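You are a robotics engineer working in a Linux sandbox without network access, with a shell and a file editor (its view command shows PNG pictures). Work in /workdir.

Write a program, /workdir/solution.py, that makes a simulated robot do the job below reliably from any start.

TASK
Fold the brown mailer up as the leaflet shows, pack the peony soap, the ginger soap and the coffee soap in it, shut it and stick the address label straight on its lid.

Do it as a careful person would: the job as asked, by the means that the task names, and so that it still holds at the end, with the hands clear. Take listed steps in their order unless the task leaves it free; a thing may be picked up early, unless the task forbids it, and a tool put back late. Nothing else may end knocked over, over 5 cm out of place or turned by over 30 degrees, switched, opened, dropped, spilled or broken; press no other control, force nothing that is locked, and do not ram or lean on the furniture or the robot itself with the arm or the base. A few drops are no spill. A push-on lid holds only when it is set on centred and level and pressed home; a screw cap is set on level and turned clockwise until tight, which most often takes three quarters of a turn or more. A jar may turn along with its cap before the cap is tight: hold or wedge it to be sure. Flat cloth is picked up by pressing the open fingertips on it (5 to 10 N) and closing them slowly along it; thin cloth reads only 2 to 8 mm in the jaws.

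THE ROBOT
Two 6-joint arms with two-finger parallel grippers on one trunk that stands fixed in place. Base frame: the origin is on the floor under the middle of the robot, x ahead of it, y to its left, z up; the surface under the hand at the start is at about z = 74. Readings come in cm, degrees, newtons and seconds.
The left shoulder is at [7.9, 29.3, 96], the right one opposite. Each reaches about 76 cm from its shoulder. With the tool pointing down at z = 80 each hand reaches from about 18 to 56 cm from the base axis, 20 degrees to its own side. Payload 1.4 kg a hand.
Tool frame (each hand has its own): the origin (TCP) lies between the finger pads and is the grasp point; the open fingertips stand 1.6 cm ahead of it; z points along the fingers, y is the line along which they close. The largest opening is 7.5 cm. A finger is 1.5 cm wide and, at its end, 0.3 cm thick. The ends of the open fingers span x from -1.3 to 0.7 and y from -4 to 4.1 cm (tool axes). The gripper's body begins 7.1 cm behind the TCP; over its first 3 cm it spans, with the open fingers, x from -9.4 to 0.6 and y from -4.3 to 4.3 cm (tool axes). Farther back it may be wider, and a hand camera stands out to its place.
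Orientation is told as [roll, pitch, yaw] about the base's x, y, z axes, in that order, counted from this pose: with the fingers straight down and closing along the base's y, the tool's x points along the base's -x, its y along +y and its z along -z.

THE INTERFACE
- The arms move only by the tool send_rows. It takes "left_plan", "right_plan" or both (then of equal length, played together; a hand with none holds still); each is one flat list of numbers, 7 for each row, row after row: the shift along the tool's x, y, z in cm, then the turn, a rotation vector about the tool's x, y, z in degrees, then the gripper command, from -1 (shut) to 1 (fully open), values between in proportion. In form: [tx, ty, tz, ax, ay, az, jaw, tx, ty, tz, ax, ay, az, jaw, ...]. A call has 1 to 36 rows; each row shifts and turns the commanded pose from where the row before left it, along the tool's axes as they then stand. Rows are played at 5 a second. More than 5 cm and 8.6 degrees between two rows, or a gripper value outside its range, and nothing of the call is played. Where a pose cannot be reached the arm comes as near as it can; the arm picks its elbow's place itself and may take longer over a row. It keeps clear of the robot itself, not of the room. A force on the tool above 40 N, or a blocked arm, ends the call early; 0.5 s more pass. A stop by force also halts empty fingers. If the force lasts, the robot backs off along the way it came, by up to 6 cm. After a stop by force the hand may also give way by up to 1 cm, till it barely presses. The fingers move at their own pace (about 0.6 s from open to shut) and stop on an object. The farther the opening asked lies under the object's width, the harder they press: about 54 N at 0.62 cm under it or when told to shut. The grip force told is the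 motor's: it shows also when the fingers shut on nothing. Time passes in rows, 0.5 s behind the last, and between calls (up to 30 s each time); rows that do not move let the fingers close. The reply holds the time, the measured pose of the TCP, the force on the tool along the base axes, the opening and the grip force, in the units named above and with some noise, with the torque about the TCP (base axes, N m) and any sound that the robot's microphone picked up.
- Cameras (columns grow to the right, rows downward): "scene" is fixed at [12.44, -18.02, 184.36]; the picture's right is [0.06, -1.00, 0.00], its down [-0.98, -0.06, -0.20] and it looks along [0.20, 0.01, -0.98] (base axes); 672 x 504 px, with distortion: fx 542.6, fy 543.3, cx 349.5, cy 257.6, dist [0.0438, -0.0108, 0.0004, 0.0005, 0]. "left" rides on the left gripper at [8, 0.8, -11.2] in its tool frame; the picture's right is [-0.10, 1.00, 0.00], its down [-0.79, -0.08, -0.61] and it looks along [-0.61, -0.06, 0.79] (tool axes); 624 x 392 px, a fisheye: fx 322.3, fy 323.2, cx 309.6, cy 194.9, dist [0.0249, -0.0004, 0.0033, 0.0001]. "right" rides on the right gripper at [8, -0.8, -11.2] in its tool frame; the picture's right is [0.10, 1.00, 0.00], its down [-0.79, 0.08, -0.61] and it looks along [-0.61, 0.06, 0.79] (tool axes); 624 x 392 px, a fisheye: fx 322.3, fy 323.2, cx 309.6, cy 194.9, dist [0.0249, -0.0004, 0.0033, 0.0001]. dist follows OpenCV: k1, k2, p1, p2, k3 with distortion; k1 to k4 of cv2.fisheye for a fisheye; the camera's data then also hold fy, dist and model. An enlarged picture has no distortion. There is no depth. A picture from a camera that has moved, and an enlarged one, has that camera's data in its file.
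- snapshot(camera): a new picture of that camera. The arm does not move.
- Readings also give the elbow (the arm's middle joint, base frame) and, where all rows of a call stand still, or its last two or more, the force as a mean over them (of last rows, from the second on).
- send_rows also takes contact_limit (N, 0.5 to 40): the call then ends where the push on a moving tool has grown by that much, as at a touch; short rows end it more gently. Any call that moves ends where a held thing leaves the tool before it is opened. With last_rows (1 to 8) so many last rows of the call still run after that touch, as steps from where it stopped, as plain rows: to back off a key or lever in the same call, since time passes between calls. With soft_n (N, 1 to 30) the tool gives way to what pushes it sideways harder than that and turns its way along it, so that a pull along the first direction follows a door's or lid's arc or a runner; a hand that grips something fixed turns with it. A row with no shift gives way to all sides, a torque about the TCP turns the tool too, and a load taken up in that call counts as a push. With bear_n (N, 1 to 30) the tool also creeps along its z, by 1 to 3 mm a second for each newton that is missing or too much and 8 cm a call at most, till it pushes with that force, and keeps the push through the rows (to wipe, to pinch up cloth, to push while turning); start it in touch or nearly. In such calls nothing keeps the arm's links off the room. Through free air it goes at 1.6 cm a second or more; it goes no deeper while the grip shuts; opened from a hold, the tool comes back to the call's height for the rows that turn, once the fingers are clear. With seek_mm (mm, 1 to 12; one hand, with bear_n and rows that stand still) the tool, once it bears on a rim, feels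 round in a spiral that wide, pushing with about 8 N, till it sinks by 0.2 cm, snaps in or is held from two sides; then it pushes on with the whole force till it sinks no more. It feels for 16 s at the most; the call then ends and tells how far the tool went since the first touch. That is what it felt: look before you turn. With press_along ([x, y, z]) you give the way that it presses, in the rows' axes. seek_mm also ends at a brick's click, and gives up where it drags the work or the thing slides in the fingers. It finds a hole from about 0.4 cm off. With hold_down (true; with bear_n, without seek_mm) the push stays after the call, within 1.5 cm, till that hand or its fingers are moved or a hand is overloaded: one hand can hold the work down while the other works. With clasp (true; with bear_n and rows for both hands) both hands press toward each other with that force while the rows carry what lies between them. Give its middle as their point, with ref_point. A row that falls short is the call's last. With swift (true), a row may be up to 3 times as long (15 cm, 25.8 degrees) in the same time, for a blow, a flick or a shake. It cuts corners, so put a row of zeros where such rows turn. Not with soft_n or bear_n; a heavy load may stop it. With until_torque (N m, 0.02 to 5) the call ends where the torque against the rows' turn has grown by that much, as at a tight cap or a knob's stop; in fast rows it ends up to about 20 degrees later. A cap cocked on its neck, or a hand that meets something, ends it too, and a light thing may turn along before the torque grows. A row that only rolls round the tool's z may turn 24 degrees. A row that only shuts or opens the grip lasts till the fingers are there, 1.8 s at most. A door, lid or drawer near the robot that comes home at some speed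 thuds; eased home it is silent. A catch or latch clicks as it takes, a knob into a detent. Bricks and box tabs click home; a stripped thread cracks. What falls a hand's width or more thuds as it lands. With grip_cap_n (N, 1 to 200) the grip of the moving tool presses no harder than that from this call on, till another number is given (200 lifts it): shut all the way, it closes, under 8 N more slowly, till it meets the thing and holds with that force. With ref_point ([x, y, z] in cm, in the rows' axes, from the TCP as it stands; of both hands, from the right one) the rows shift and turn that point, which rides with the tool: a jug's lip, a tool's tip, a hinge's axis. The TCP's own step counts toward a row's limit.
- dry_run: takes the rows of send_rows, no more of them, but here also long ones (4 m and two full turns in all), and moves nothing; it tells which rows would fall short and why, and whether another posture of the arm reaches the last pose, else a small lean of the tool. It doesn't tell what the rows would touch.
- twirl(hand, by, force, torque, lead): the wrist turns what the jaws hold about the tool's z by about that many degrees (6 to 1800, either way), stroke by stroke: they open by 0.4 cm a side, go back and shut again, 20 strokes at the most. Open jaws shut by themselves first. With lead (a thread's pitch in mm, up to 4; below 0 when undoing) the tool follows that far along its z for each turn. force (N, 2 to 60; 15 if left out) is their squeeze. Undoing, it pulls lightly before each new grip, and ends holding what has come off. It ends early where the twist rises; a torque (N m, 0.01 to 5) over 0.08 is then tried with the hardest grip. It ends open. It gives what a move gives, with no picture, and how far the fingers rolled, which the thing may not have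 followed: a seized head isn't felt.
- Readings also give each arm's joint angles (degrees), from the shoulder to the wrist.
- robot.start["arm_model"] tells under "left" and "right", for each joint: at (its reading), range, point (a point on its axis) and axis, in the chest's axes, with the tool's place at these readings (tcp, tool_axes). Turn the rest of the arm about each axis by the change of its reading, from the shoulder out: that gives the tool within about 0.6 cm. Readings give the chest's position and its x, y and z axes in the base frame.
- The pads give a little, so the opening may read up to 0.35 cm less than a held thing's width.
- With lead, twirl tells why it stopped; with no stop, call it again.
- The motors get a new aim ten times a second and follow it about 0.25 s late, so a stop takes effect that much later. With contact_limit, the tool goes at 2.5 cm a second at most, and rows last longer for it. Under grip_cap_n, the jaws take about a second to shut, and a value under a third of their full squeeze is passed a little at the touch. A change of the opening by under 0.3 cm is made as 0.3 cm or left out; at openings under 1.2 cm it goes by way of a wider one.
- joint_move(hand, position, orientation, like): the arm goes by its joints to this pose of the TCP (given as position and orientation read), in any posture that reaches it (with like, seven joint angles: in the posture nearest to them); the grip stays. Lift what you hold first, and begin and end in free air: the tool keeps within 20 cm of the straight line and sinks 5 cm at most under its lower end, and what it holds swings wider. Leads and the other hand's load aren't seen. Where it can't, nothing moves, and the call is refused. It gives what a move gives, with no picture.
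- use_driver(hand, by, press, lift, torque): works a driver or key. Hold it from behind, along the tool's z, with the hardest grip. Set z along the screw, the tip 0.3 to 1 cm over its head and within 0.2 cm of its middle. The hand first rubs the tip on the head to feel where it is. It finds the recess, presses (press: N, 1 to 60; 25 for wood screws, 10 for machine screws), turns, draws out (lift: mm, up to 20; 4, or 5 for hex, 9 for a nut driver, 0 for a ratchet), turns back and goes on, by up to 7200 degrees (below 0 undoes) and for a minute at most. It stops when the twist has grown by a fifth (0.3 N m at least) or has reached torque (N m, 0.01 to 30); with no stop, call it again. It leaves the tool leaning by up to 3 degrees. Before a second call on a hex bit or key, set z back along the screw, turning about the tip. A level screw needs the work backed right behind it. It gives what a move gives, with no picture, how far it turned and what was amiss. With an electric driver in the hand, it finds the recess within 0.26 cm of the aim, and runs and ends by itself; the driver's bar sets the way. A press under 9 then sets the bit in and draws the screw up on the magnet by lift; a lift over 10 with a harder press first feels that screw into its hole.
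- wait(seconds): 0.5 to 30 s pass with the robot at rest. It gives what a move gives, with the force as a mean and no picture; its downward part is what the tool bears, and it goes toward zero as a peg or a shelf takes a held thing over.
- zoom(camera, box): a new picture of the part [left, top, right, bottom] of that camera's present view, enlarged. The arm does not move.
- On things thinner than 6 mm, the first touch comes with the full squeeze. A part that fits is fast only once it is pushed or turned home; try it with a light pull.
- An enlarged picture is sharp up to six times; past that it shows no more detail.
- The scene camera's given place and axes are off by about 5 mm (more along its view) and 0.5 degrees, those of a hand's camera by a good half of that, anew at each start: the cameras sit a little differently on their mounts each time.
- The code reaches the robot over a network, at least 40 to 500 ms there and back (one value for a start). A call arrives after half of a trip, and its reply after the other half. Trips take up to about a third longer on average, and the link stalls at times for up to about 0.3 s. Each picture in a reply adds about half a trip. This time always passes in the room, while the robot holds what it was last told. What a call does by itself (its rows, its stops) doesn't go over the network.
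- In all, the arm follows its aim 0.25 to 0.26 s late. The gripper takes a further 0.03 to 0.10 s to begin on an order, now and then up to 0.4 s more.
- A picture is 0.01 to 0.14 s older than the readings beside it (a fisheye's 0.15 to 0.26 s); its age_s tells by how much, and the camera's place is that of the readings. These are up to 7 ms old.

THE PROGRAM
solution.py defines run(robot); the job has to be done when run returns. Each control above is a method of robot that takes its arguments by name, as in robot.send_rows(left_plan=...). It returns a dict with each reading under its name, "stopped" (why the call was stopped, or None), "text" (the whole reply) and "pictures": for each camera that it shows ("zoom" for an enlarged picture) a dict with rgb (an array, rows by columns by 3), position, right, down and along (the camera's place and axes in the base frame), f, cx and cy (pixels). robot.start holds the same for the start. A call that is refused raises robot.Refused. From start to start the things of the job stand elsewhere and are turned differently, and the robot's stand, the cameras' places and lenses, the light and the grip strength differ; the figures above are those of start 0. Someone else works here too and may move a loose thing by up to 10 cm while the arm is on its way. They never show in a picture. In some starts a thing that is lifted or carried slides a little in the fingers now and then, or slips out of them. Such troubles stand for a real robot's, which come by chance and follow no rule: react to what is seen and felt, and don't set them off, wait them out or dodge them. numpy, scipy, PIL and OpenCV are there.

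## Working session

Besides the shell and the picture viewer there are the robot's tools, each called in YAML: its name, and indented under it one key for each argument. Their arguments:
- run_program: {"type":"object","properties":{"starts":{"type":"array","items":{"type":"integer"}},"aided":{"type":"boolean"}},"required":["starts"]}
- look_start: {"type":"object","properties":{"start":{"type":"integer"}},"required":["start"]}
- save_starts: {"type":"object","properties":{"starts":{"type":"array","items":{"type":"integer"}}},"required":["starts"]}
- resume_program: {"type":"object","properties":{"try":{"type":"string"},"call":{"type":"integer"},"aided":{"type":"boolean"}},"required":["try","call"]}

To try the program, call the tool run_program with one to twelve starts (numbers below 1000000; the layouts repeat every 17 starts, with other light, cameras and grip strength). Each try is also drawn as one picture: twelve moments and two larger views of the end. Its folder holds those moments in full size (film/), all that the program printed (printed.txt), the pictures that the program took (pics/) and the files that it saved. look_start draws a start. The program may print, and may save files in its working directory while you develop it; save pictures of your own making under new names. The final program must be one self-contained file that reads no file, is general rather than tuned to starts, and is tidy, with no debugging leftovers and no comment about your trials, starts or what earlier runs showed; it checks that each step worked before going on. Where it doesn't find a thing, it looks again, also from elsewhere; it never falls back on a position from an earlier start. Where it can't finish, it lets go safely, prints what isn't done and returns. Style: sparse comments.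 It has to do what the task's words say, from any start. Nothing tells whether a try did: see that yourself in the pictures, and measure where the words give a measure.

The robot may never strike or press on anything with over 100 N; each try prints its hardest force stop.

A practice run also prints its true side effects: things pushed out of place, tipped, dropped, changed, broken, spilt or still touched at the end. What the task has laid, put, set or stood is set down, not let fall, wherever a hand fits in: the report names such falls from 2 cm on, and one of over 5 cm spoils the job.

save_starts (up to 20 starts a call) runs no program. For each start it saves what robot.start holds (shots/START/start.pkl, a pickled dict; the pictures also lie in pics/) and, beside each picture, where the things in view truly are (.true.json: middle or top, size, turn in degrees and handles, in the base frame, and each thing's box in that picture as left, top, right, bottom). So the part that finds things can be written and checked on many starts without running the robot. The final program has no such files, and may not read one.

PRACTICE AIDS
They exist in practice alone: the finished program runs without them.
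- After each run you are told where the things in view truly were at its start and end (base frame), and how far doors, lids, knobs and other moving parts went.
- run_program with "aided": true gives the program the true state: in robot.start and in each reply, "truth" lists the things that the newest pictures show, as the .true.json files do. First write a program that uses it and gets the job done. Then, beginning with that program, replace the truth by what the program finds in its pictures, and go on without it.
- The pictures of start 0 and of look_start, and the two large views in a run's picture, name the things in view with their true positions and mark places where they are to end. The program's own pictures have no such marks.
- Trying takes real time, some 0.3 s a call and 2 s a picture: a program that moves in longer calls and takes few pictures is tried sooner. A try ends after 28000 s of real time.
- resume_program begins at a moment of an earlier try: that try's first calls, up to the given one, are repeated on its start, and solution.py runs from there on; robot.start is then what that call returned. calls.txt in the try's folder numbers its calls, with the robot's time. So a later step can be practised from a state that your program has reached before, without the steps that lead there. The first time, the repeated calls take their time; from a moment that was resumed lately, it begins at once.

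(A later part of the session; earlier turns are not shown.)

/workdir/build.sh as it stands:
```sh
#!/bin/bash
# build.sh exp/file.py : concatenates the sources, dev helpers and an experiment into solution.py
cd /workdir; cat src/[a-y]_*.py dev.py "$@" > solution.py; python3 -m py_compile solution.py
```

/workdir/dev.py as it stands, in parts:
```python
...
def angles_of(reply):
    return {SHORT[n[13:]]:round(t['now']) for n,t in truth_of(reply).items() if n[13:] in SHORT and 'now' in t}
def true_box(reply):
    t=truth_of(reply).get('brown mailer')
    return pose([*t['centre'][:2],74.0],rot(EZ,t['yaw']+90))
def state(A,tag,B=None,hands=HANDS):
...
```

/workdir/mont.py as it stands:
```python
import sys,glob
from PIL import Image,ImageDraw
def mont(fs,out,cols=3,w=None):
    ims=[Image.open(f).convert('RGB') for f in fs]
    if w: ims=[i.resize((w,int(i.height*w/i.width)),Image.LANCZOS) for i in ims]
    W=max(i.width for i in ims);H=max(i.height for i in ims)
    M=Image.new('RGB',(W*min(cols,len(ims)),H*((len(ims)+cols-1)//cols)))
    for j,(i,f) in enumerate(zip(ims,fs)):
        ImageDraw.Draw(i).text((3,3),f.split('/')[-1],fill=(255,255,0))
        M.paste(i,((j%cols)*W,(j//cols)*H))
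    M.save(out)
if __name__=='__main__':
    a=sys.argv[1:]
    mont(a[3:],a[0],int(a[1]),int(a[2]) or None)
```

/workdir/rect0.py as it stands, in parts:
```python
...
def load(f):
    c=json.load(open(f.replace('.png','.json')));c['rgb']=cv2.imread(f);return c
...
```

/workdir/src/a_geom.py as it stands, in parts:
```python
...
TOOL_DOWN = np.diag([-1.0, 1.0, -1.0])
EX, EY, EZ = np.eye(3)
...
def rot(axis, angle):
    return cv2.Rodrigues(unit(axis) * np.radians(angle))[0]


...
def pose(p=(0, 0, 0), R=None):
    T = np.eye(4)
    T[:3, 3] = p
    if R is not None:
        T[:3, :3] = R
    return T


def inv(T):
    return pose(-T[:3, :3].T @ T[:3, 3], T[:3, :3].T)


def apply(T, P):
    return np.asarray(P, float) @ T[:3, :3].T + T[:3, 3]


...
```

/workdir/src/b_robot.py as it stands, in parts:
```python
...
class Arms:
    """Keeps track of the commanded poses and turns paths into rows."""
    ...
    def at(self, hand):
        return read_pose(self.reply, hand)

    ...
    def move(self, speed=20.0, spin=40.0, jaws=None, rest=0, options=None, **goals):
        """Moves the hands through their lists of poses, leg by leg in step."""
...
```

```bash
cd /workdir; cut -c1-200 runs/006_start7/printed.txt | head -7; python3 mont.py pics/a.png 3 0 $(ls runs/006_start7/pics/*.png | tail -n +4)
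```

```text
hover t=3.0 l [-0.73 28.99  7.51] d[ 0.73 -0.07 -0.2 ] f[-6.2 -3.   0.5] w0.0 r [ 0.5  -5.87  8.14] d[-0.5  -0.13 -0.54] f[-6.2 -4.5 -0.1] w0.0 M[41.6, 1.4, 74.1] -86.0 0 
z1.5 t=6.9 l [ 0.38 29.01  3.6 ] d[-0.38 -0.1  -0.79] f[ 1.  -0.3  3.3] w0.0 r [ 0.4  -5.75  4.14] d[-0.4  -0.25 -1.04] f[ 0.7 -0.3  2.4] w0.0 M[41.6, 1.4, 74.1] -86.0 0 
z1 t=8.4 l [ 0.45 29.04  3.08] d[-0.45 -0.12 -0.77] f[-0.2 -0.7  3.3] w0.0 r [ 0.47 -5.66  3.92] d[-0.47 -0.34 -1.32] f[ 0.5 -0.1  2.6] w0.0 M[41.6, 1.4, 74.1] -86.0 0 
z0.5 t=9.9 l [ 0.45 28.98  2.71] d[-0.45 -0.06 -0.9 ] f[-0.7 -0.8  4.4] w0.0 r [ 0.5  -5.67  3.39] d[-0.5  -0.33 -1.29] f[0.8 0.3 2. ] w0.0 M[41.6, 1.4, 74.1] -86.0 0 
z0 t=11.5 l [ 0.44 28.83  2.56] d[-0.44  0.09 -1.25] f[-2.3 -1.   5.5] w0.0 r [ 0.47 -5.67  2.91] d[-0.47 -0.33 -1.31] f[1.1 1.  2.7] w0.0 M[41.6, 1.4, 74.1] -86.0 0 
z-0.5 t=13.0 l [ 0.42 28.68  2.47] d[-0.42  0.24 -1.66] f[-1.2 -0.7  7.4] w0.0 r [ 0.44 -5.66  2.28] d[-0.44 -0.34 -1.18] f[ 0.1 -0.3  2.2] w0.0 M[41.6, 1.4, 74.1] -86.0 0 
z-1 t=14.5 l [ 0.42 28.67  2.47] d[-0.42  0.25 -1.66] f[-2.1 -1.8  7.7] w0.0 r [ 0.52 -5.58  2.07] d[-0.52 -0.42 -1.47] f[-0.3 -0.9  5.3] w0.0 M[41.6, 1.4, 74.1] -86.0 0 
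```

View /workdir/pics/a.png

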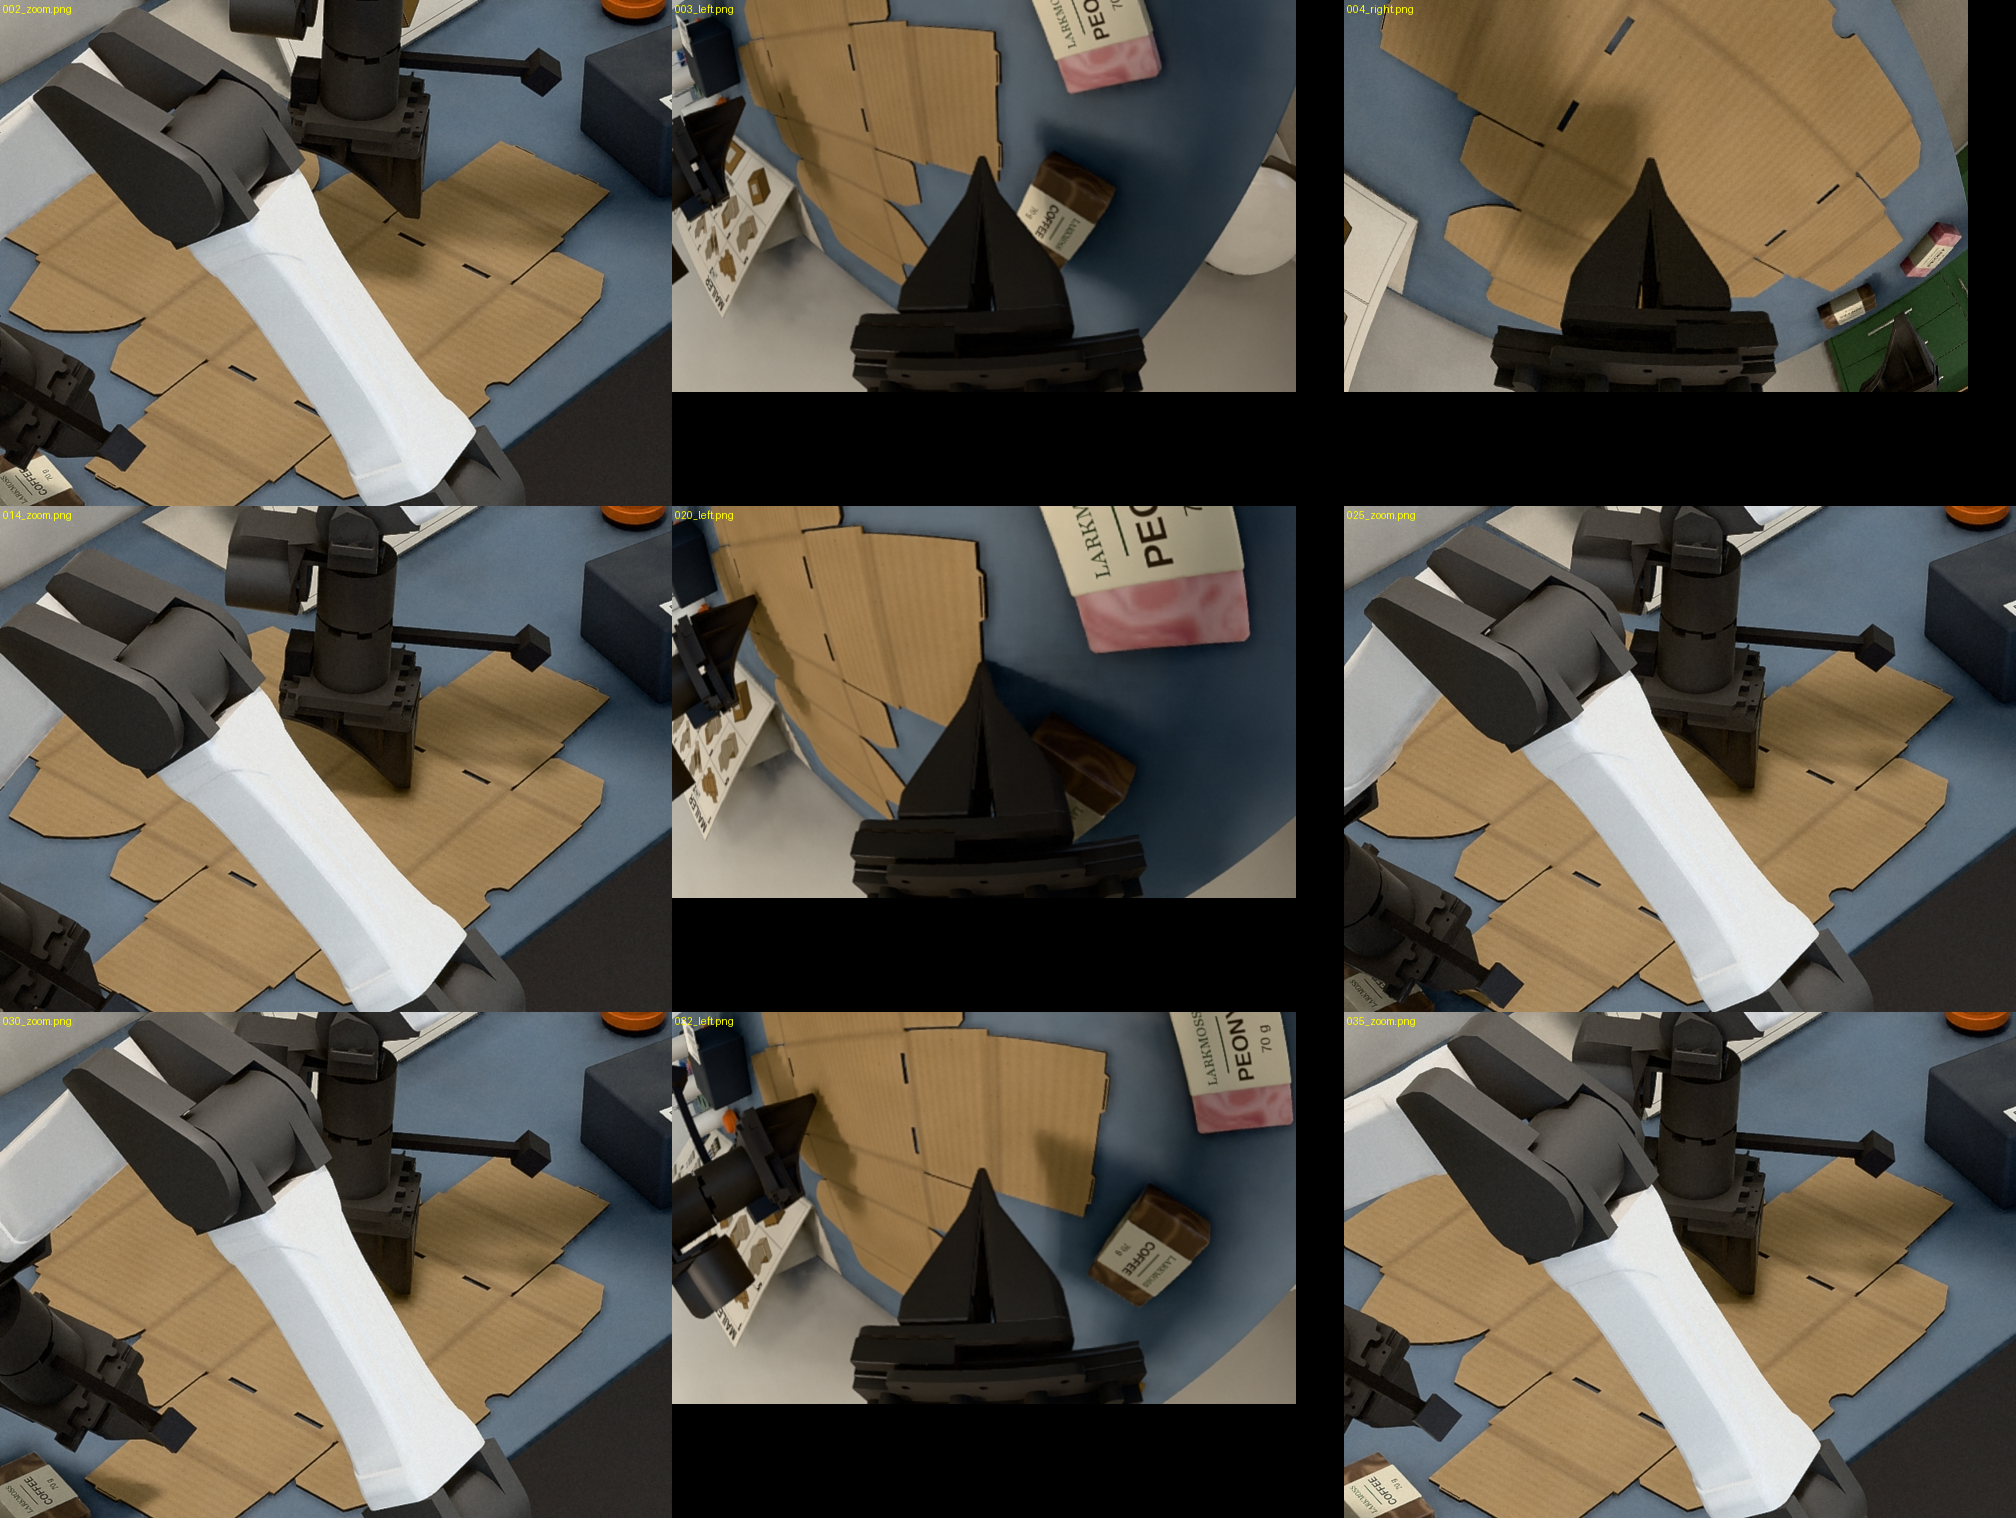

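```bash
cd /workdir; cat > exp/h.py <<'E'
def tool(yaw=0,lean=0,toward=0):
    return rot(rot(EZ,toward)@-EY,lean)@rot(EZ,yaw)@TOOL_DOWN
def tip(B,p,yaw=0,lean=0,toward=0,off=(0,0,1.6)):
    R=tool(yaw,lean,toward)
    return B@pose(np.asarray(p,float)-R@np.asarray(off,float),R)
def setup(robot):
    A=Arms(robot) if 'arm_model' in robot.start else pickle.load(open('/workdir/state.pkl','rb'))
    A.scene=robot.start['pictures']['scene'];B=true_box(robot.start)
    return A,B
E
cat > exp/e2.py <<'E'
def run(robot):
    A,B=setup(robot)
    def S(t):
        state(A,t+' tip%s'%apply(inv(B)@A.at('left'),off),B,['left'])
    off=(0,-3.75,1.6)
    A.move(left=tip(B,[-14,6,6],-90,12,0,off),right=tip(B,[1,-8,6],60,20,90),jaws={'left':1,'right':-1},rest=2);S('hover')
    A.move(right=tip(B,[1,-8,-2.5],60,20,90),speed=8)
    for lean,push in [(12,1.5),(4,1.5),(25,1.5),(12,3)]:
        P=lambda p:tip(B,p,-90,lean,0,off)
        A.move(left=P([-13.8,6,4]),rest=2)
        A.move(left=P([-13.8,6,-1.2]),speed=8,rest=2);S(f'--- lean {lean} down')
        A.move(left=P([-12.6+push,6,-.6]),speed=3,rest=1);S('push')
        robot.snapshot(camera='left')
        for z in [.5,1.2,2]:
            A.move(left=P([-12.6+push,6,z]),speed=2);S(f'z{z}')
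        robot.snapshot(camera='left')
        A.move(left=P([-12.6+push,6,3]),speed=2);S('z3')
        A.move(left=[P([-15,6,2]),P([-15,6,5])]);S('off')
E
./build.sh exp/h.py exp/e2.py
```

```text
(no output)
```

run_program:
  starts: [7]
  aided: true

```text
start 7: the program ran to its end; ended at 64 s after 42 calls; force stops 0; side effects: parcel is still touched; picture: runs/007_start7/film.png
truly, at the start (base frame, cm): brown mailer middle [41.6, 1.4, 74.1], turned -86.0 degrees; peony soap middle [32.1, 31.6, 75.0], turned -152.0 degrees; brown mailer inside top [42.0, 1.4, 74.3], turned -86.0 degrees; ginger soap middle [64.1, 34.7, 75.0], turned 90.0 degrees; coffee soap middle [45.1, 31.7, 75.0], turned -13.0 degrees; address label middle [32.9, -31.5, 81.6], turned -106.0 degrees; foot bung middle [34.0, -45.5, 75.7], turned -90.0 degrees; label feeder middle [38.0, -32.9, 77.7], turned -106.0 degrees; mould pipe middle [34.0, -55.0, 79.5], turned 0.0 degrees; brown mailer left inner wall middle [40.0, 23.0, 74.1], turned to 0.0 degrees (shut 90.0, open 0.0); brown mailer left wall top middle [40.2, 19.3, 74.1], turned to 0.0 degrees (shut 90.0, open 0.0); foot bung middle [43.5, -45.5, 75.7], turned -90.0 degrees; mould pipe middle [43.5, -55.0, 79.5], turned 0.0 degrees; brown mailer left front ear middle [31.5, 13.8, 74.1], turned to -0.0 degrees (shut 90.0, open 0.0); brown mailer left outer wall middle [40.5, 15.6, 74.1], turned to -0.0 degrees (shut 90.0, open 0.0); brown mailer left back ear middle [49.7, 15.2, 74.1], turned to 0.0 degrees (shut 90.0, open 0.0)
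truly, at the end (base frame, cm): brown mailer middle [42.4, 1.8, 74.1], turned -89.0 degrees; peony soap middle [32.1, 31.6, 75.0], turned -152.0 degrees; brown mailer inside top [42.8, 1.8, 74.3], turned -89.0 degrees; ginger soap middle [64.1, 34.7, 75.0], turned 90.0 degrees; coffee soap middle [45.1, 31.7, 75.0], turned -13.0 degrees; address label middle [32.9, -31.5, 81.6], turned -106.0 degrees; brown mailer right outer wall middle [42.6, -12.5, 74.2], turned to 0.0 degrees (shut 90.0, open 0.0); brown mailer right back ear middle [51.7, -11.2, 74.2], turned to 0.0 degrees (shut 90.0, open 0.0); brown mailer front wall middle [33.1, 1.6, 74.2], turned to 1.2 degrees (shut 90.0, open 0.0); brown mailer right wall top middle [42.6, -16.2, 74.2], turned to -0.0 degrees (shut 90.0, open 0.0); brown mailer left front ear middle [33.0, 14.8, 74.2], turned to -0.0 degrees (shut 90.0, open 0.0); brown mailer right front ear middle [33.4, -11.5, 74.2], turned to 0.0 degrees (shut 90.0, open 0.0); brown mailer back wall middle [51.7, 1.9, 74.1], turned to 0.0 degrees (shut 90.0, open 0.0); brown mailer right inner wall middle [42.7, -19.9, 74.2], turned to -0.0 degrees (shut 90.0, open 0.0); brown mailer left outer wall middle [42.2, 16.0, 74.1], turned to -0.0 degrees (shut 90.0, open 0.0); brown mailer right lid wing middle [61.0, -10.2, 74.2], turned to 0.0 degrees (shut 90.0, open 0.0)
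truly, parts that move: brown mailer left inner wall turns from 90 (shut) to 0 (open) degrees: 0 at the start, 0 to 0 on the way, 0 at the end; brown mailer left wall top turns from 90 (shut) to 0 (open) degrees: 0 at the start, 0 to 0 on the way, 0 at the end; brown mailer left front ear turns from 90 (shut) to 0 (open) degrees: -0 at the start, -0 to -0 on the way, -0 at the end; brown mailer left outer wall turns from 90 (shut) to 0 (open) degrees: -0 at the start, -0 to -0 on the way, -0 at the end; brown mailer left back ear turns from 90 (shut) to 0 (open) degrees: 0 at the start, 0 to 0 on the way, 0 at the end; brown mailer right outer wall turns from 90 (shut) to 0 (open) degrees: -0 at the start, -0 to -0 on the way, 0 at the end; brown mailer front wall turns from 90 (shut) to 0 (open) degrees: 0 at the start, 0 to 2.4 on the way, 1.2 at the end; brown mailer right wall top turns from 90 (shut) to 0 (open) degrees: 0 at the start, 0 to 0 on the way, -0 at the end
0.5 ] f[-3.6  3.8 -0.1] w7.5 M[41.7, 1.5, 74.1] -86.0 0 F1
z1.2 tip[-12.32   6.1    0.26] t=29.1 l [-8.61  6.12  1.97] d[ 1.14 -0.12  1.09] f[-3.2  0.1 -3.5] w7.5 M[41.7, 1.5, 74.1] -86.0 0 F1
z2 tip[-12.07   6.28   0.93] t=30.5 l [-8.38  6.28  2.67] d[ 0.91 -0.28  1.19] f[-1.1 -1.  -3.8] w7.5 M[41.7, 1.5, 74.1] -86.0 0 F1
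z3 tip[-11.97   6.29   1.89] t=32.8 l [-8.29  6.28  3.64] d[ 0.82 -0.28  1.22] f[-0.7  0.1 -4.3] w7.5 M[41.7, 1.5, 74.1] -86.0 0 F1
off tip[-14.82   6.01   4.12] t=34.2 l [-11.17   5.97   5.93] d[-0.2   0.03  0.93] f[ 1.3 -0.9 -2.1] w7.5 M[41.7, 1.5, 74.1] -86.0 0 F1
--- lean 25 down tip[-13.84   6.08   0.14] t=38.2 l [-11.11   6.03   3.17] d[ 0.03 -0.03 -1.34] f[-1.2  0.7 10. ] w7.49 M[41.7, 1.5, 74.1] -86.0 0 F1
push tip[-13.56   6.23   0.09] t=40.4 l [-10.66   6.17   2.95] d[ 2.28 -0.17 -0.52] f[-11.2   4.2  11.5] w7.5 M[41.7, 1.5, 74.1] -86.0 0 F1
z0.5 tip[-12.16   6.34   0.32] t=42.6 l [-9.33  6.35  3.25] d[ 0.95 -0.35  0.28] f[-3.4  3.1  1.8] w7.5 M[41.8, 1.5, 74.1] -87.0 0 F1
z1.2 tip[-12.14   6.35   0.36] t=43.9 l [-9.31  6.34  3.29] d[ 0.93 -0.34  0.94] f[-2.3  1.5 -2.1] w7.5 M[41.8, 1.5, 74.1] -87.0 0 F1
z2 tip[-11.9    6.35   0.9 ] t=45.2 l [-9.09  6.33  3.86] d[ 0.71 -0.33  1.17] f[-1.1  0.1 -5.1] w7.5 M[41.8, 1.5, 74.1] -87.0 0 F1
z3 tip[-11.82   6.33   1.89] t=47.4 l [-9.02  6.3   4.86] d[ 0.64 -0.3   1.17] f[-1.  -0.  -4.3] w7.5 M[41.8, 1.5, 74.1] -87.0 0 F1
off tip[-15.02   5.61   4.23] t=48.7 l [-12.27   5.6    7.24] d[-0.01  0.4   0.79] f[ 1.5  0.1 -1.9] w7.5 M[41.8, 1.5, 74.1] -87.0 0 F1
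--- lean 12 down tip[-13.77   5.96   0.06] t=52.6 l [-10.46   5.97   2.43] d[-0.01  0.03 -1.29] f[-1.6  0.2  8. ] w7.49 M[41.8, 1.5, 74.1] -87.0 0 F1
push tip[-12.46   6.24   0.02] t=55.4 l [-8.93  6.25  2.05] d[ 2.66 -0.25 -0.31] f[-9.6  3.5  6.5] w7.5 M[41.8, 1.5, 74.1] -87.0 0 F1
z0.5 tip[-11.52   6.75   0.13] t=57.5 l [-8.04  6.72  2.26] d[ 1.78 -0.72  0.58] f[-6.   3.3  0.9] w7.5 M[42.2, 1.7, 74.1] -88.0 0 F1
z1.2 tip[-11.38   6.84   0.31] t=58.9 l [-7.92  6.79  2.45] d[ 1.65 -0.79  1.09] f[-4.9  3.2 -1. ] w7.5 M[42.3, 1.7, 74.1] -89.0 0 F2
z2 tip[-11.29   6.92   0.51] t=60.2 l [-7.82  6.86  2.65] d[ 1.56 -0.86  1.69] f[-2.   0.8 -5.2] w7.5 M[42.4, 1.8, 74.1] -89.0 0 F2
z3 tip[-10.41   6.27   1.79] t=62.4 l [-7.01  6.25  4.05] d[ 0.75 -0.25  1.29] f[-0.4 -1.1 -4. ] w7.5 M[42.4, 1.8, 74.1] -89.0 0 F1
off tip[-15.07   5.89   4.34] t=64.0 l [-11.72   5.87   6.66] d[0.05 0.13 0.68] f[ 1.2 -0.7 -3.1] w7.5 M[42.4, 1.8, 74.1] -89.0 0 F1
```

```bash
cd /workdir; R=$(ls -d runs/* | tail -1); cut -c1-220 $R/printed.txt; python3 mont.py pics/a.png 4 500 $(ls $R/pics/*.png | tail -n +4)
```

```text
hover tip[-14.27   6.38   6.24] t=3.4 l [-10.91   6.45   8.54] d[ 0.24 -0.45 -0.2 ] f[-1.6  3.6  0.9] w7.5 M[41.6, 1.4, 74.1] -86.0 0 
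--- lean 12 down tip[-13.83   5.68   0.08] t=9.2 l [-10.48   5.73   2.4 ] d[ 0.01  0.27 -1.26] f[-0.3 -0.1  8. ] w7.49 M[41.6, 1.4, 74.1] -86.0 0 
push tip[-13.41   5.87   0.06] t=11.3 l [-9.93  5.9   2.19] d[ 2.17  0.1  -0.45] f[-8.3  3.7  6.4] w7.5 M[41.6, 1.4, 74.1] -86.0 0 
z0.5 tip[-12.36   6.11   0.13] t=13.5 l [-8.94  6.13  2.35] d[ 1.18 -0.13  0.49] f[-5.   3.3  0. ] w7.5 M[41.6, 1.4, 74.1] -86.0 0 
z1.2 tip[-12.33   6.18   0.3 ] t=14.8 l [-8.91  6.18  2.51] d[ 1.15 -0.18  1.03] f[-2.1  0.4 -3.3] w7.5 M[41.7, 1.4, 74.1] -86.0 0 
z2 tip[-11.98   6.22   0.93] t=16.1 l [-8.59  6.2   3.19] d[ 0.82 -0.2   1.15] f[-0.8 -0.1 -3.8] w7.5 M[41.7, 1.4, 74.1] -86.0 0 
z3 tip[-11.98   6.29   1.92] t=18.3 l [-8.58  6.26  4.18] d[ 0.82 -0.26  1.16] f[-0.5  0.2 -4.2] w7.5 M[41.7, 1.4, 74.1] -86.0 0 
off tip[-14.91   5.79   4.28] t=19.7 l [-11.56   5.76   6.6 ] d[-0.11  0.24  0.74] f[ 1.7 -0.4 -1.4] w7.5 M[41.7, 1.4, 74.1] -86.0 0 
--- lean 4 down tip[-13.65   5.77   0.02] t=23.4 l [-10.03   5.79   1.9 ] d[-0.14  0.21 -1.24] f[-0.2 -0.9  7.6] w7.49 M[41.7, 1.4, 74.1] -86.0 0 
push tip[-12.35   5.95   0.01] t=25.5 l [-8.65  6.    1.73] d[ 1.18  0.   -0.47] f[-7.2  4.5  3.9] w7.5 M[41.7, 1.4, 74.1] -86.0 0 
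z0.5 tip[-12.32   5.99   0.15] t=27.7 l [-8.62  6.02  1.86] d[ 1.15 -0.02  0.5 ] f[-3.6  3.8 -0.1] w7.5 M[41.7, 1.5, 74.1] -86.0 0 F1
z1.2 tip[-12.32   6.1    0.26] t=29.1 l [-8.61  6.12  1.97] d[ 1.14 -0.12  1.09] f[-3.2  0.1 -3.5] w7.5 M[41.7, 1.5, 74.1] -86.0 0 F1
z2 tip[-12.07   6.28   0.93] t=30.5 l [-8.38  6.28  2.67] d[ 0.91 -0.28  1.19] f[-1.1 -1.  -3.8] w7.5 M[41.7, 1.5, 74.1] -86.0 0 F1
z3 tip[-11.97   6.29   1.89] t=32.8 l [-8.29  6.28  3.64] d[ 0.82 -0.28  1.22] f[-0.7  0.1 -4.3] w7.5 M[41.7, 1.5, 74.1] -86.0 0 F1
off tip[-14.82   6.01   4.12] t=34.2 l [-11.17   5.97   5.93] d[-0.2   0.03  0.93] f[ 1.3 -0.9 -2.1] w7.5 M[41.7, 1.5, 74.1] -86.0 0 F1
--- lean 25 down tip[-13.84   6.08   0.14] t=38.2 l [-11.11   6.03   3.17] d[ 0.03 -0.03 -1.34] f[-1.2  0.7 10. ] w7.49 M[41.7, 1.5, 74.1] -86.0 0 F1
push tip[-13.56   6.23   0.09] t=40.4 l [-10.66   6.17   2.95] d[ 2.28 -0.17 -0.52] f[-11.2   4.2  11.5] w7.5 M[41.7, 1.5, 74.1] -86.0 0 F1
z0.5 tip[-12.16   6.34   0.32] t=42.6 l [-9.33  6.35  3.25] d[ 0.95 -0.35  0.28] f[-3.4  3.1  1.8] w7.5 M[41.8, 1.5, 74.1] -87.0 0 F1
z1.2 tip[-12.14   6.35   0.36] t=43.9 l [-9.31  6.34  3.29] d[ 0.93 -0.34  0.94] f[-2.3  1.5 -2.1] w7.5 M[41.8, 1.5, 74.1] -87.0 0 F1
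z2 tip[-11.9    6.35   0.9 ] t=45.2 l [-9.09  6.33  3.86] d[ 0.71 -0.33  1.17] f[-1.1  0.1 -5.1] w7.5 M[41.8, 1.5, 74.1] -87.0 0 F1
z3 tip[-11.82   6.33   1.89] t=47.4 l [-9.02  6.3   4.86] d[ 0.64 -0.3   1.17] f[-1.  -0.  -4.3] w7.5 M[41.8, 1.5, 74.1] -87.0 0 F1
off tip[-15.02   5.61   4.23] t=48.7 l [-12.27   5.6    7.24] d[-0.01  0.4   0.79] f[ 1.5  0.1 -1.9] w7.5 M[41.8, 1.5, 74.1] -87.0 0 F1
--- lean 12 down tip[-13.77   5.96   0.06] t=52.6 l [-10.46   5.97   2.43] d[-0.01  0.03 -1.29] f[-1.6  0.2  8. ] w7.49 M[41.8, 1.5, 74.1] -87.0 0 F1
push tip[-12.46   6.24   0.02] t=55.4 l [-8.93  6.25  2.05] d[ 2.66 -0.25 -0.31] f[-9.6  3.5  6.5] w7.5 M[41.8, 1.5, 74.1] -87.0 0 F1
z0.5 tip[-11.52   6.75   0.13] t=57.5 l [-8.04  6.72  2.26] d[ 1.78 -0.72  0.58] f[-6.   3.3  0.9] w7.5 M[42.2, 1.7, 74.1] -88.0 0 F1
z1.2 tip[-11.38   6.84   0.31] t=58.9 l [-7.92  6.79  2.45] d[ 1.65 -0.79  1.09] f[-4.9  3.2 -1. ] w7.5 M[42.3, 1.7, 74.1] -89.0 0 F2
z2 tip[-11.29   6.92   0.51] t=60.2 l [-7.82  6.86  2.65] d[ 1.56 -0.86  1.69] f[-2.   0.8 -5.2] w7.5 M[42.4, 1.8, 74.1] -89.0 0 F2
z3 tip[-10.41   6.27   1.79] t=62.4 l [-7.01  6.25  4.05] d[ 0.75 -0.25  1.29] f[-0.4 -1.1 -4. ] w7.5 M[42.4, 1.8, 74.1] -89.0 0 F1
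off tip[-15.07   5.89   4.34] t=64.0 l [-11.72   5.87   6.66] d[0.05 0.13 0.68] f[ 1.2 -0.7 -3.1] w7.5 M[42.4, 1.8, 74.1] -89.0 0 F1
```

```bash
cd /workdir; cat > exp/e2.py <<'E'
def run(robot):
    A,B=setup(robot)
    def S(t):
        state(A,t+' tip%s'%apply(inv(B)@A.at('left'),off),B,['left'])
    off=(0,-3.75,1.6)
    A.move(left=tip(B,[-14,4,6],-90,5,0,off),right=tip(B,[3,-1,6],60,35,90),jaws={'left':1,'right':-1},rest=2);state(A,'hover',B)
    A.move(right=tip(B,[3,-1,-4],60,35,90),speed=8);state(A,'hold',B)
    robot.snapshot(camera='left')
    for lean,push,sp in [(5,3,10),(0,3,10),(-5,3,10),(12,3,10),(5,4.5,10)]:
        P=lambda p:tip(B,p,-90,lean,0,off)
        A.move(left=P([-13.5,4,4]),rest=1)
        A.move(left=P([-13.5,4,-1.2]),speed=8)
        A.move(left=P([-12.6+push,4,-.6]),speed=4);S(f'--- {lean} {push} push')
        A.move(left=[P([-12.6+push,4,3])],speed=sp);S('z3')
        if angles_of(A.reply).get('F',0)>6: break
        A.move(left=[P([-15,4,2]),P([-15,4,5])])
    robot.snapshot(camera='left')
    for z in (4,5,6):
        A.move(left=[P([-12.6+push+(z-3)*.6,4,z])],speed=sp);S(f'z{z}')
    robot.snapshot(camera='left')
    A.move(left=[P([-15,4,6])]);S('off')
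E
./build.sh exp/h.py exp/e2.py
```

```text
(no output)
```

run_program:
  starts: [7]
  aided: true

```text
start 7: the program ran to its end; ended at 50 s after 34 calls; force stops 0; side effects: parcel is still touched; picture: runs/008_start7/film.png
truly, at the start (base frame, cm): brown mailer middle [41.6, 1.4, 74.1], turned -86.0 degrees; peony soap middle [32.1, 31.6, 75.0], turned -152.0 degrees; brown mailer inside top [42.0, 1.4, 74.3], turned -86.0 degrees; ginger soap middle [64.1, 34.7, 75.0], turned 90.0 degrees; coffee soap middle [45.1, 31.7, 75.0], turned -13.0 degrees; address label middle [32.9, -31.5, 81.6], turned -106.0 degrees; foot bung middle [34.0, -45.5, 75.7], turned -90.0 degrees; label feeder middle [38.0, -32.9, 77.7], turned -106.0 degrees; mould pipe middle [34.0, -55.0, 79.5], turned 0.0 degrees; brown mailer left inner wall middle [40.0, 23.0, 74.1], turned to 0.0 degrees (shut 90.0, open 0.0); brown mailer left wall top middle [40.2, 19.3, 74.1], turned to 0.0 degrees (shut 90.0, open 0.0); foot bung middle [43.5, -45.5, 75.7], turned -90.0 degrees; mould pipe middle [43.5, -55.0, 79.5], turned 0.0 degrees; brown mailer left front ear middle [31.5, 13.8, 74.1], turned to -0.0 degrees (shut 90.0, open 0.0); brown mailer left outer wall middle [40.5, 15.6, 74.1], turned to -0.0 degrees (shut 90.0, open 0.0); brown mailer left back ear middle [49.7, 15.2, 74.1], turned to 0.0 degrees (shut 90.0, open 0.0)
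truly, at the end (base frame, cm): brown mailer middle [42.2, 2.2, 74.1], turned -86.0 degrees; peony soap middle [32.1, 31.6, 75.0], turned -152.0 degrees; brown mailer inside top [42.6, 2.2, 74.3], turned -86.0 degrees; ginger soap middle [64.1, 34.7, 75.0], turned 90.0 degrees; coffee soap middle [45.1, 31.7, 75.0], turned -13.0 degrees; address label middle [32.9, -31.5, 81.6], turned -106.0 degrees; brown mailer back wall middle [51.5, 2.9, 74.1], turned to 0.0 degrees (shut 90.0, open 0.0); brown mailer front wall middle [32.9, 1.5, 74.2], turned to 0.0 degrees (shut 90.0, open 0.0); brown mailer right back ear middle [52.3, -10.2, 74.2], turned to 0.0 degrees (shut 90.0, open 0.0); brown mailer left front ear middle [32.1, 14.7, 74.2], turned to 0.0 degrees (shut 90.0, open 0.0); brown mailer right outer wall middle [43.2, -12.0, 74.2], turned to 0.0 degrees (shut 90.0, open 0.0); brown mailer lid middle [60.6, 3.5, 74.1], turned to -0.0 degrees (shut 90.0, open 0.0); brown mailer left back ear middle [50.4, 16.0, 74.2], turned to 0.0 degrees (shut 90.0, open 0.0); brown mailer right front ear middle [34.0, -11.5, 74.2], turned to 0.0 degrees (shut 90.0, open 0.0); brown mailer left outer wall middle [41.2, 16.4, 74.2], turned to 0.0 degrees (shut 90.0, open 0.0); brown mailer right lid wing middle [61.5, -8.7, 74.2], turned to 0.0 degrees (shut 90.0, open 0.0)
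truly, parts that move: brown mailer left inner wall turns from 90 (shut) to 0 (open) degrees: 0 at the start, 0 to 0 on the way, 0 at the end; brown mailer left wall top turns from 90 (shut) to 0 (open) degrees: 0 at the start, 0 to 0 on the way, 0 at the end; brown mailer left front ear turns from 90 (shut) to 0 (open) degrees: -0 at the start, -0 to -0 on the way, 0 at the end; brown mailer left outer wall turns from 90 (shut) to 0 (open) degrees: -0 at the start, -0 to -0 on the way, 0 at the end; brown mailer left back ear turns from 90 (shut) to 0 (open) degrees: 0 at the start, 0 to 0 on the way, 0 at the end; brown mailer front wall turns from 90 (shut) to 0 (open) degrees: 0 at the start, 0 to 0 on the way, 0 at the end; brown mailer back wall turns from 90 (shut) to 0 (open) degrees: -0 at the start, -0 to -0 on the way, 0 at the end; brown mailer right outer wall turns from 90 (shut) to 0 (open) degrees: -0 at the start, -0 to 0.1 on the way, 0 at the end
3] t=19.5 l [-7.8   4.08  2.02] d[0. 0. 0.] f[-5.9  4.8 11.6] w7.5 M[41.9, 1.9, 74.1] -86.0 0  |left hand out of reach, approached as far as the arm can: row 1 (row 1: the arm would meet the other arm; short by 1.6 cm and 1.0 degrees)
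--- -5 3 push tip[-13.97   4.39   0.77] t=24.7 l [-10.09   4.34   2.02] d[0. 0. 0.] f[-7.8  4.7 11.5] w7.47 M[41.9, 1.9, 74.1] -86.0 0  |left hand out of reach, approached as far as the arm can: row 1 (row 1: the arm would meet the other arm; short by 0.8 cm and 0.0 degrees)
z3 tip[-13.96   4.39   0.77] t=25.9 l [-10.08   4.34   2.02] d[0. 0. 0.] f[-6.7  4.3 12.1] w7.47 M[41.9, 1.9, 74.1] -86.0 0  |left hand out of reach, approached as far as the arm can: row 1 (row 1: the arm would meet the other arm; short by 1.6 cm and 1.0 degrees)
--- 12 3 push tip[-12.79   4.01  -0.09] t=32.8 l [-9.19  3.99  1.82] d[ 2.93  0.01 -0.08] f[-10.1   3.3  18.4] w7.5 M[41.9, 2.0, 74.1] -86.0 0 
z3 tip[-12.57   4.07   0.09] t=34.2 l [-8.96  4.07  1.99] d[ 2.69 -0.07  3.35] f[-3.3 -4.2  0.4] w7.5 M[41.9, 2.0, 74.1] -86.0 0 
--- 5 4.5 push tip[-13.16   4.4    0.11] t=40.7 l [-9.4   4.37  1.69] d[0. 0. 0.] f[-13.9   3.4  18.7] w7.43 M[42.2, 2.2, 74.1] -86.0 0  |left hand out of reach, approached as far as the arm can: row 5 (row 5: the arm would meet the other arm; short by 0.5 cm and 0.0 degrees)
z3 tip[-13.15   4.39   0.11] t=41.9 l [-9.39  4.37  1.69] d[0. 0. 0.] f[-13.9   3.1  18.7] w7.43 M[42.2, 2.2, 74.1] -86.0 0  |left hand out of reach, approached as far as the arm can: row 1 (row 1: the arm would meet the other arm; short by 1.9 cm and 2.0 degrees)
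z4 tip[-8.86  3.7   1.36] t=45.5 l [-5.41  3.83  3.52] d[0. 0. 0.] f[-4.7  5.9  0.9] w7.5 M[42.2, 2.2, 74.1] -86.0 0  |left hand out of reach, approached as far as the arm can: row 3 (row 3: the arm would meet the other arm; short by 1.8 cm and 0.0 degrees)
z5 tip[-8.86  3.73  1.36] t=46.6 l [-5.4   3.85  3.52] d[0. 0. 0.] f[-4.2  4.3  1. ] w7.5 M[42.2, 2.2, 74.1] -86.0 0  |left hand out of reach, approached as far as the arm can: row 1 (row 1: the arm would meet the other arm; short by 2.0 cm and 3.0 degrees)
z6 tip[-8.85  3.72  1.37] t=47.8 l [-5.4   3.84  3.53] d[0. 0. 0.] f[-4.8  4.1  1.2] w7.5 M[42.2, 2.2, 74.1] -86.0 0  |left hand out of reach, approached as far as the arm can: row 1 (row 1: the arm would meet the other arm; short by 1.7 cm and 2.0 degrees)
off tip[-13.63   3.46   5.19] t=49.8 l [-10.07   3.36   7.17] d[-1.33  0.64  0.75] f[ 2.2 -2.3 -1.2] w7.5 M[42.2, 2.2, 74.1] -86.0 0
```

```bash
cd /workdir; cat > exp/e2.py <<'E'
def run(robot):
    A,B=setup(robot)
    def S(t):
        state(A,t+' tip%s'%apply(inv(B)@A.at('left'),off),B,['left'])
    off=(0,3.75,1.6)
    A.move(left=tip(B,[0,26,6],0,5,-90,off),right=tip(B,[0,-6,6],20,10,90),jaws={'left':1,'right':-1},rest=2)
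    A.move(right=tip(B,[0,-6,-4],20,10,90),speed=8);state(A,'hold',B)
    robot.snapshot(camera='left')
    for lean,push,sp in [(5,1.5,10),(5,3,10),(12,3,10),(0,3,10),(5,4.5,10)]:
        P=lambda p:tip(B,p,0,lean,-90,off)
        A.move(left=P([0,25.8,4]),rest=1)
        A.move(left=P([0,25.8,-1.2]),speed=8)
        A.move(left=P([0,24.8-push,-.6]),speed=4);S(f'--- {lean} {push} push')
        A.move(left=[P([0,24.8-push,3])],speed=sp);S('z3')
        if angles_of(A.reply).get('lo',0)>3: break
        A.move(left=[P([0,27,2]),P([0,27,5])])
    robot.snapshot(camera='left')
    for z in (4,5,6):
        A.move(left=[P([0,24.8-push-(z-3)*.4,z])],speed=sp);S(f'z{z}')
    robot.snapshot(camera='left')
    A.move(left=[P([0,28,6])]);S('off')
E
./build.sh exp/h.py exp/e2.py
```

```text
(no output)
```

run_program:
  starts: [7]
  aided: true

```text
start 7: the program ran to its end; ended at 19 s after 13 calls; force stops 0; side effects: parcel is still touched; picture: runs/009_start7/film.png
truly, at the start (base frame, cm): brown mailer middle [41.6, 1.4, 74.1], turned -86.0 degrees; peony soap middle [32.1, 31.6, 75.0], turned -152.0 degrees; brown mailer inside top [42.0, 1.4, 74.3], turned -86.0 degrees; ginger soap middle [64.1, 34.7, 75.0], turned 90.0 degrees; coffee soap middle [45.1, 31.7, 75.0], turned -13.0 degrees; address label middle [32.9, -31.5, 81.6], turned -106.0 degrees; foot bung middle [34.0, -45.5, 75.7], turned -90.0 degrees; label feeder middle [38.0, -32.9, 77.7], turned -106.0 degrees; mould pipe middle [34.0, -55.0, 79.5], turned 0.0 degrees; brown mailer left inner wall middle [40.0, 23.0, 74.1], turned to 0.0 degrees (shut 90.0, open 0.0); brown mailer left wall top middle [40.2, 19.3, 74.1], turned to 0.0 degrees (shut 90.0, open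 0.0); foot bung middle [43.5, -45.5, 75.7], turned -90.0 degrees; mould pipe middle [43.5, -55.0, 79.5], turned 0.0 degrees; brown mailer left front ear middle [31.5, 13.8, 74.1], turned to -0.0 degrees (shut 90.0, open 0.0); brown mailer left outer wall middle [40.5, 15.6, 74.1], turned to -0.0 degrees (shut 90.0, open 0.0); brown mailer left back ear middle [49.7, 15.2, 74.1], turned to 0.0 degrees (shut 90.0, open 0.0)
truly, at the end (base frame, cm): brown mailer middle [41.6, 1.4, 74.1], turned -86.0 degrees; peony soap middle [32.1, 31.6, 75.0], turned -152.0 degrees; brown mailer inside top [42.0, 1.4, 74.3], turned -86.0 degrees; ginger soap middle [64.1, 34.7, 75.0], turned 90.0 degrees; coffee soap middle [45.1, 31.7, 75.0], turned -13.0 degrees; address label middle [32.9, -31.5, 81.6], turned -106.0 degrees; brown mailer left inner wall middle [40.0, 23.0, 74.3], turned to 0.4 degrees (shut 90.0, open 0.0); brown mailer right outer wall middle [42.6, -12.8, 74.1], turned to 0.0 degrees (shut 90.0, open 0.0); brown mailer left wall top middle [40.2, 19.3, 74.2], turned to 0.2 degrees (shut 90.0, open 0.0); brown mailer right back ear middle [51.7, -11.0, 74.1], turned to 0.0 degrees (shut 90.0, open 0.0); brown mailer back wall middle [50.9, 2.1, 74.1], turned to 0.0 degrees (shut 90.0, open 0.0); brown mailer right wall top middle [42.9, -16.5, 74.1], turned to -0.0 degrees (shut 90.0, open 0.0); brown mailer right front ear middle [33.4, -12.4, 74.2], turned to 0.0 degrees (shut 90.0, open 0.0); brown mailer front wall middle [32.3, 0.7, 74.1], turned to 0.0 degrees (shut 90.0, open 0.0); brown mailer left outer wall middle [40.5, 15.6, 74.2], turned to 0.4 degrees (shut 90.0, open 0.0); brown mailer right inner wall middle [43.2, -20.2, 74.2], turned to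 -0.0 degrees (shut 90.0, open 0.0)
truly, parts that move: brown mailer left inner wall turns from 90 (shut) to 0 (open) degrees: 0 at the start, 0 to 9.2 on the way, 0.4 at the end; brown mailer left wall top turns from 90 (shut) to 0 (open) degrees: 0 at the start, 0 to 9.9 on the way, 0.2 at the end; brown mailer left front ear turns from 90 (shut) to 0 (open) degrees: -0 at the start, -0 to -0 on the way, -0 at the end; brown mailer left outer wall turns from 90 (shut) to 0 (open) degrees: -0 at the start, -0 to 11.1 on the way, 0.4 at the end; brown mailer left back ear turns from 90 (shut) to 0 (open) degrees: 0 at the start, 0 to 0 on the way, -0 at the end; brown mailer right outer wall turns from 90 (shut) to 0 (open) degrees: -0 at the start, -0 to -0 on the way, 0 at the end; brown mailer right back ear turns from 90 (shut) to 0 (open) degrees: 0 at the start, 0 to 0 on the way, 0 at the end; brown mailer right front ear turns from 90 (shut) to 0 (open) degrees: -0 at the start, -0 to -0 on the way, 0 at the end
hold t=5.8 l [-0.38 23.01  8.26] d[ 0.38 -0.61 -0.34] f[-6.   2.6  0.7] w7.5 r [ 0.45 -6.36  1.85] d[-0.45  0.08 -4.27] f[-4.5 -3.9 16. ] w0.0 M[41.6, 1.4, 74.1] -86.0 0 
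--- 5 1.5 push tip[ 0.1  24.71 -0.08] t=11.2 l [ 0.04 21.05  1.71] d[-0.04 -1.34 -0.39] f[-6.   5.3  3.8] w7.5 M[41.6, 1.4, 74.1] -86.0 0 
z3 tip[ 0.09 24.6   1.64] t=12.5 l [ 0.05 20.93  3.41] d[-0.05 -1.22  1.51] f[ 0.5  5.4 -2.7] w7.5 M[41.6, 1.4, 74.1] -86.0 0 li2 lo4 lt3
z4 tip[ 0.09 24.43  2.73] t=14.3 l [ 0.05 20.75  4.49] d[-0.05 -1.44  1.43] f[ 0.8  3.3 -3.7] w7.5 M[41.6, 1.4, 74.1] -86.0 0 li5 lo6 lt5
z5 tip[ 0.09 24.09  3.88] t=15.4 l [ 0.04 20.41  5.62] d[-0.04 -1.5   1.3 ] f[ 1.   3.5 -3.7] w7.5 M[41.6, 1.4, 74.1] -86.0 0 li7 lo9 lt8
z6 tip[ 0.09 23.72  4.8 ] t=16.5 l [ 0.05 20.04  6.54] d[-0.05 -1.53  1.38] f[ 1.7  4.3 -4. ] w7.5 M[41.6, 1.4, 74.1] -86.0 0 li9 lo11 lt10
off tip[ 0.25 27.85  5.41] t=18.6 l [ 0.35 24.22  7.27] d[-0.35  0.18  0.65] f[ 7.6  0.2 -1.9] w7.5 M[41.6, 1.4, 74.1] -86.0 0
```

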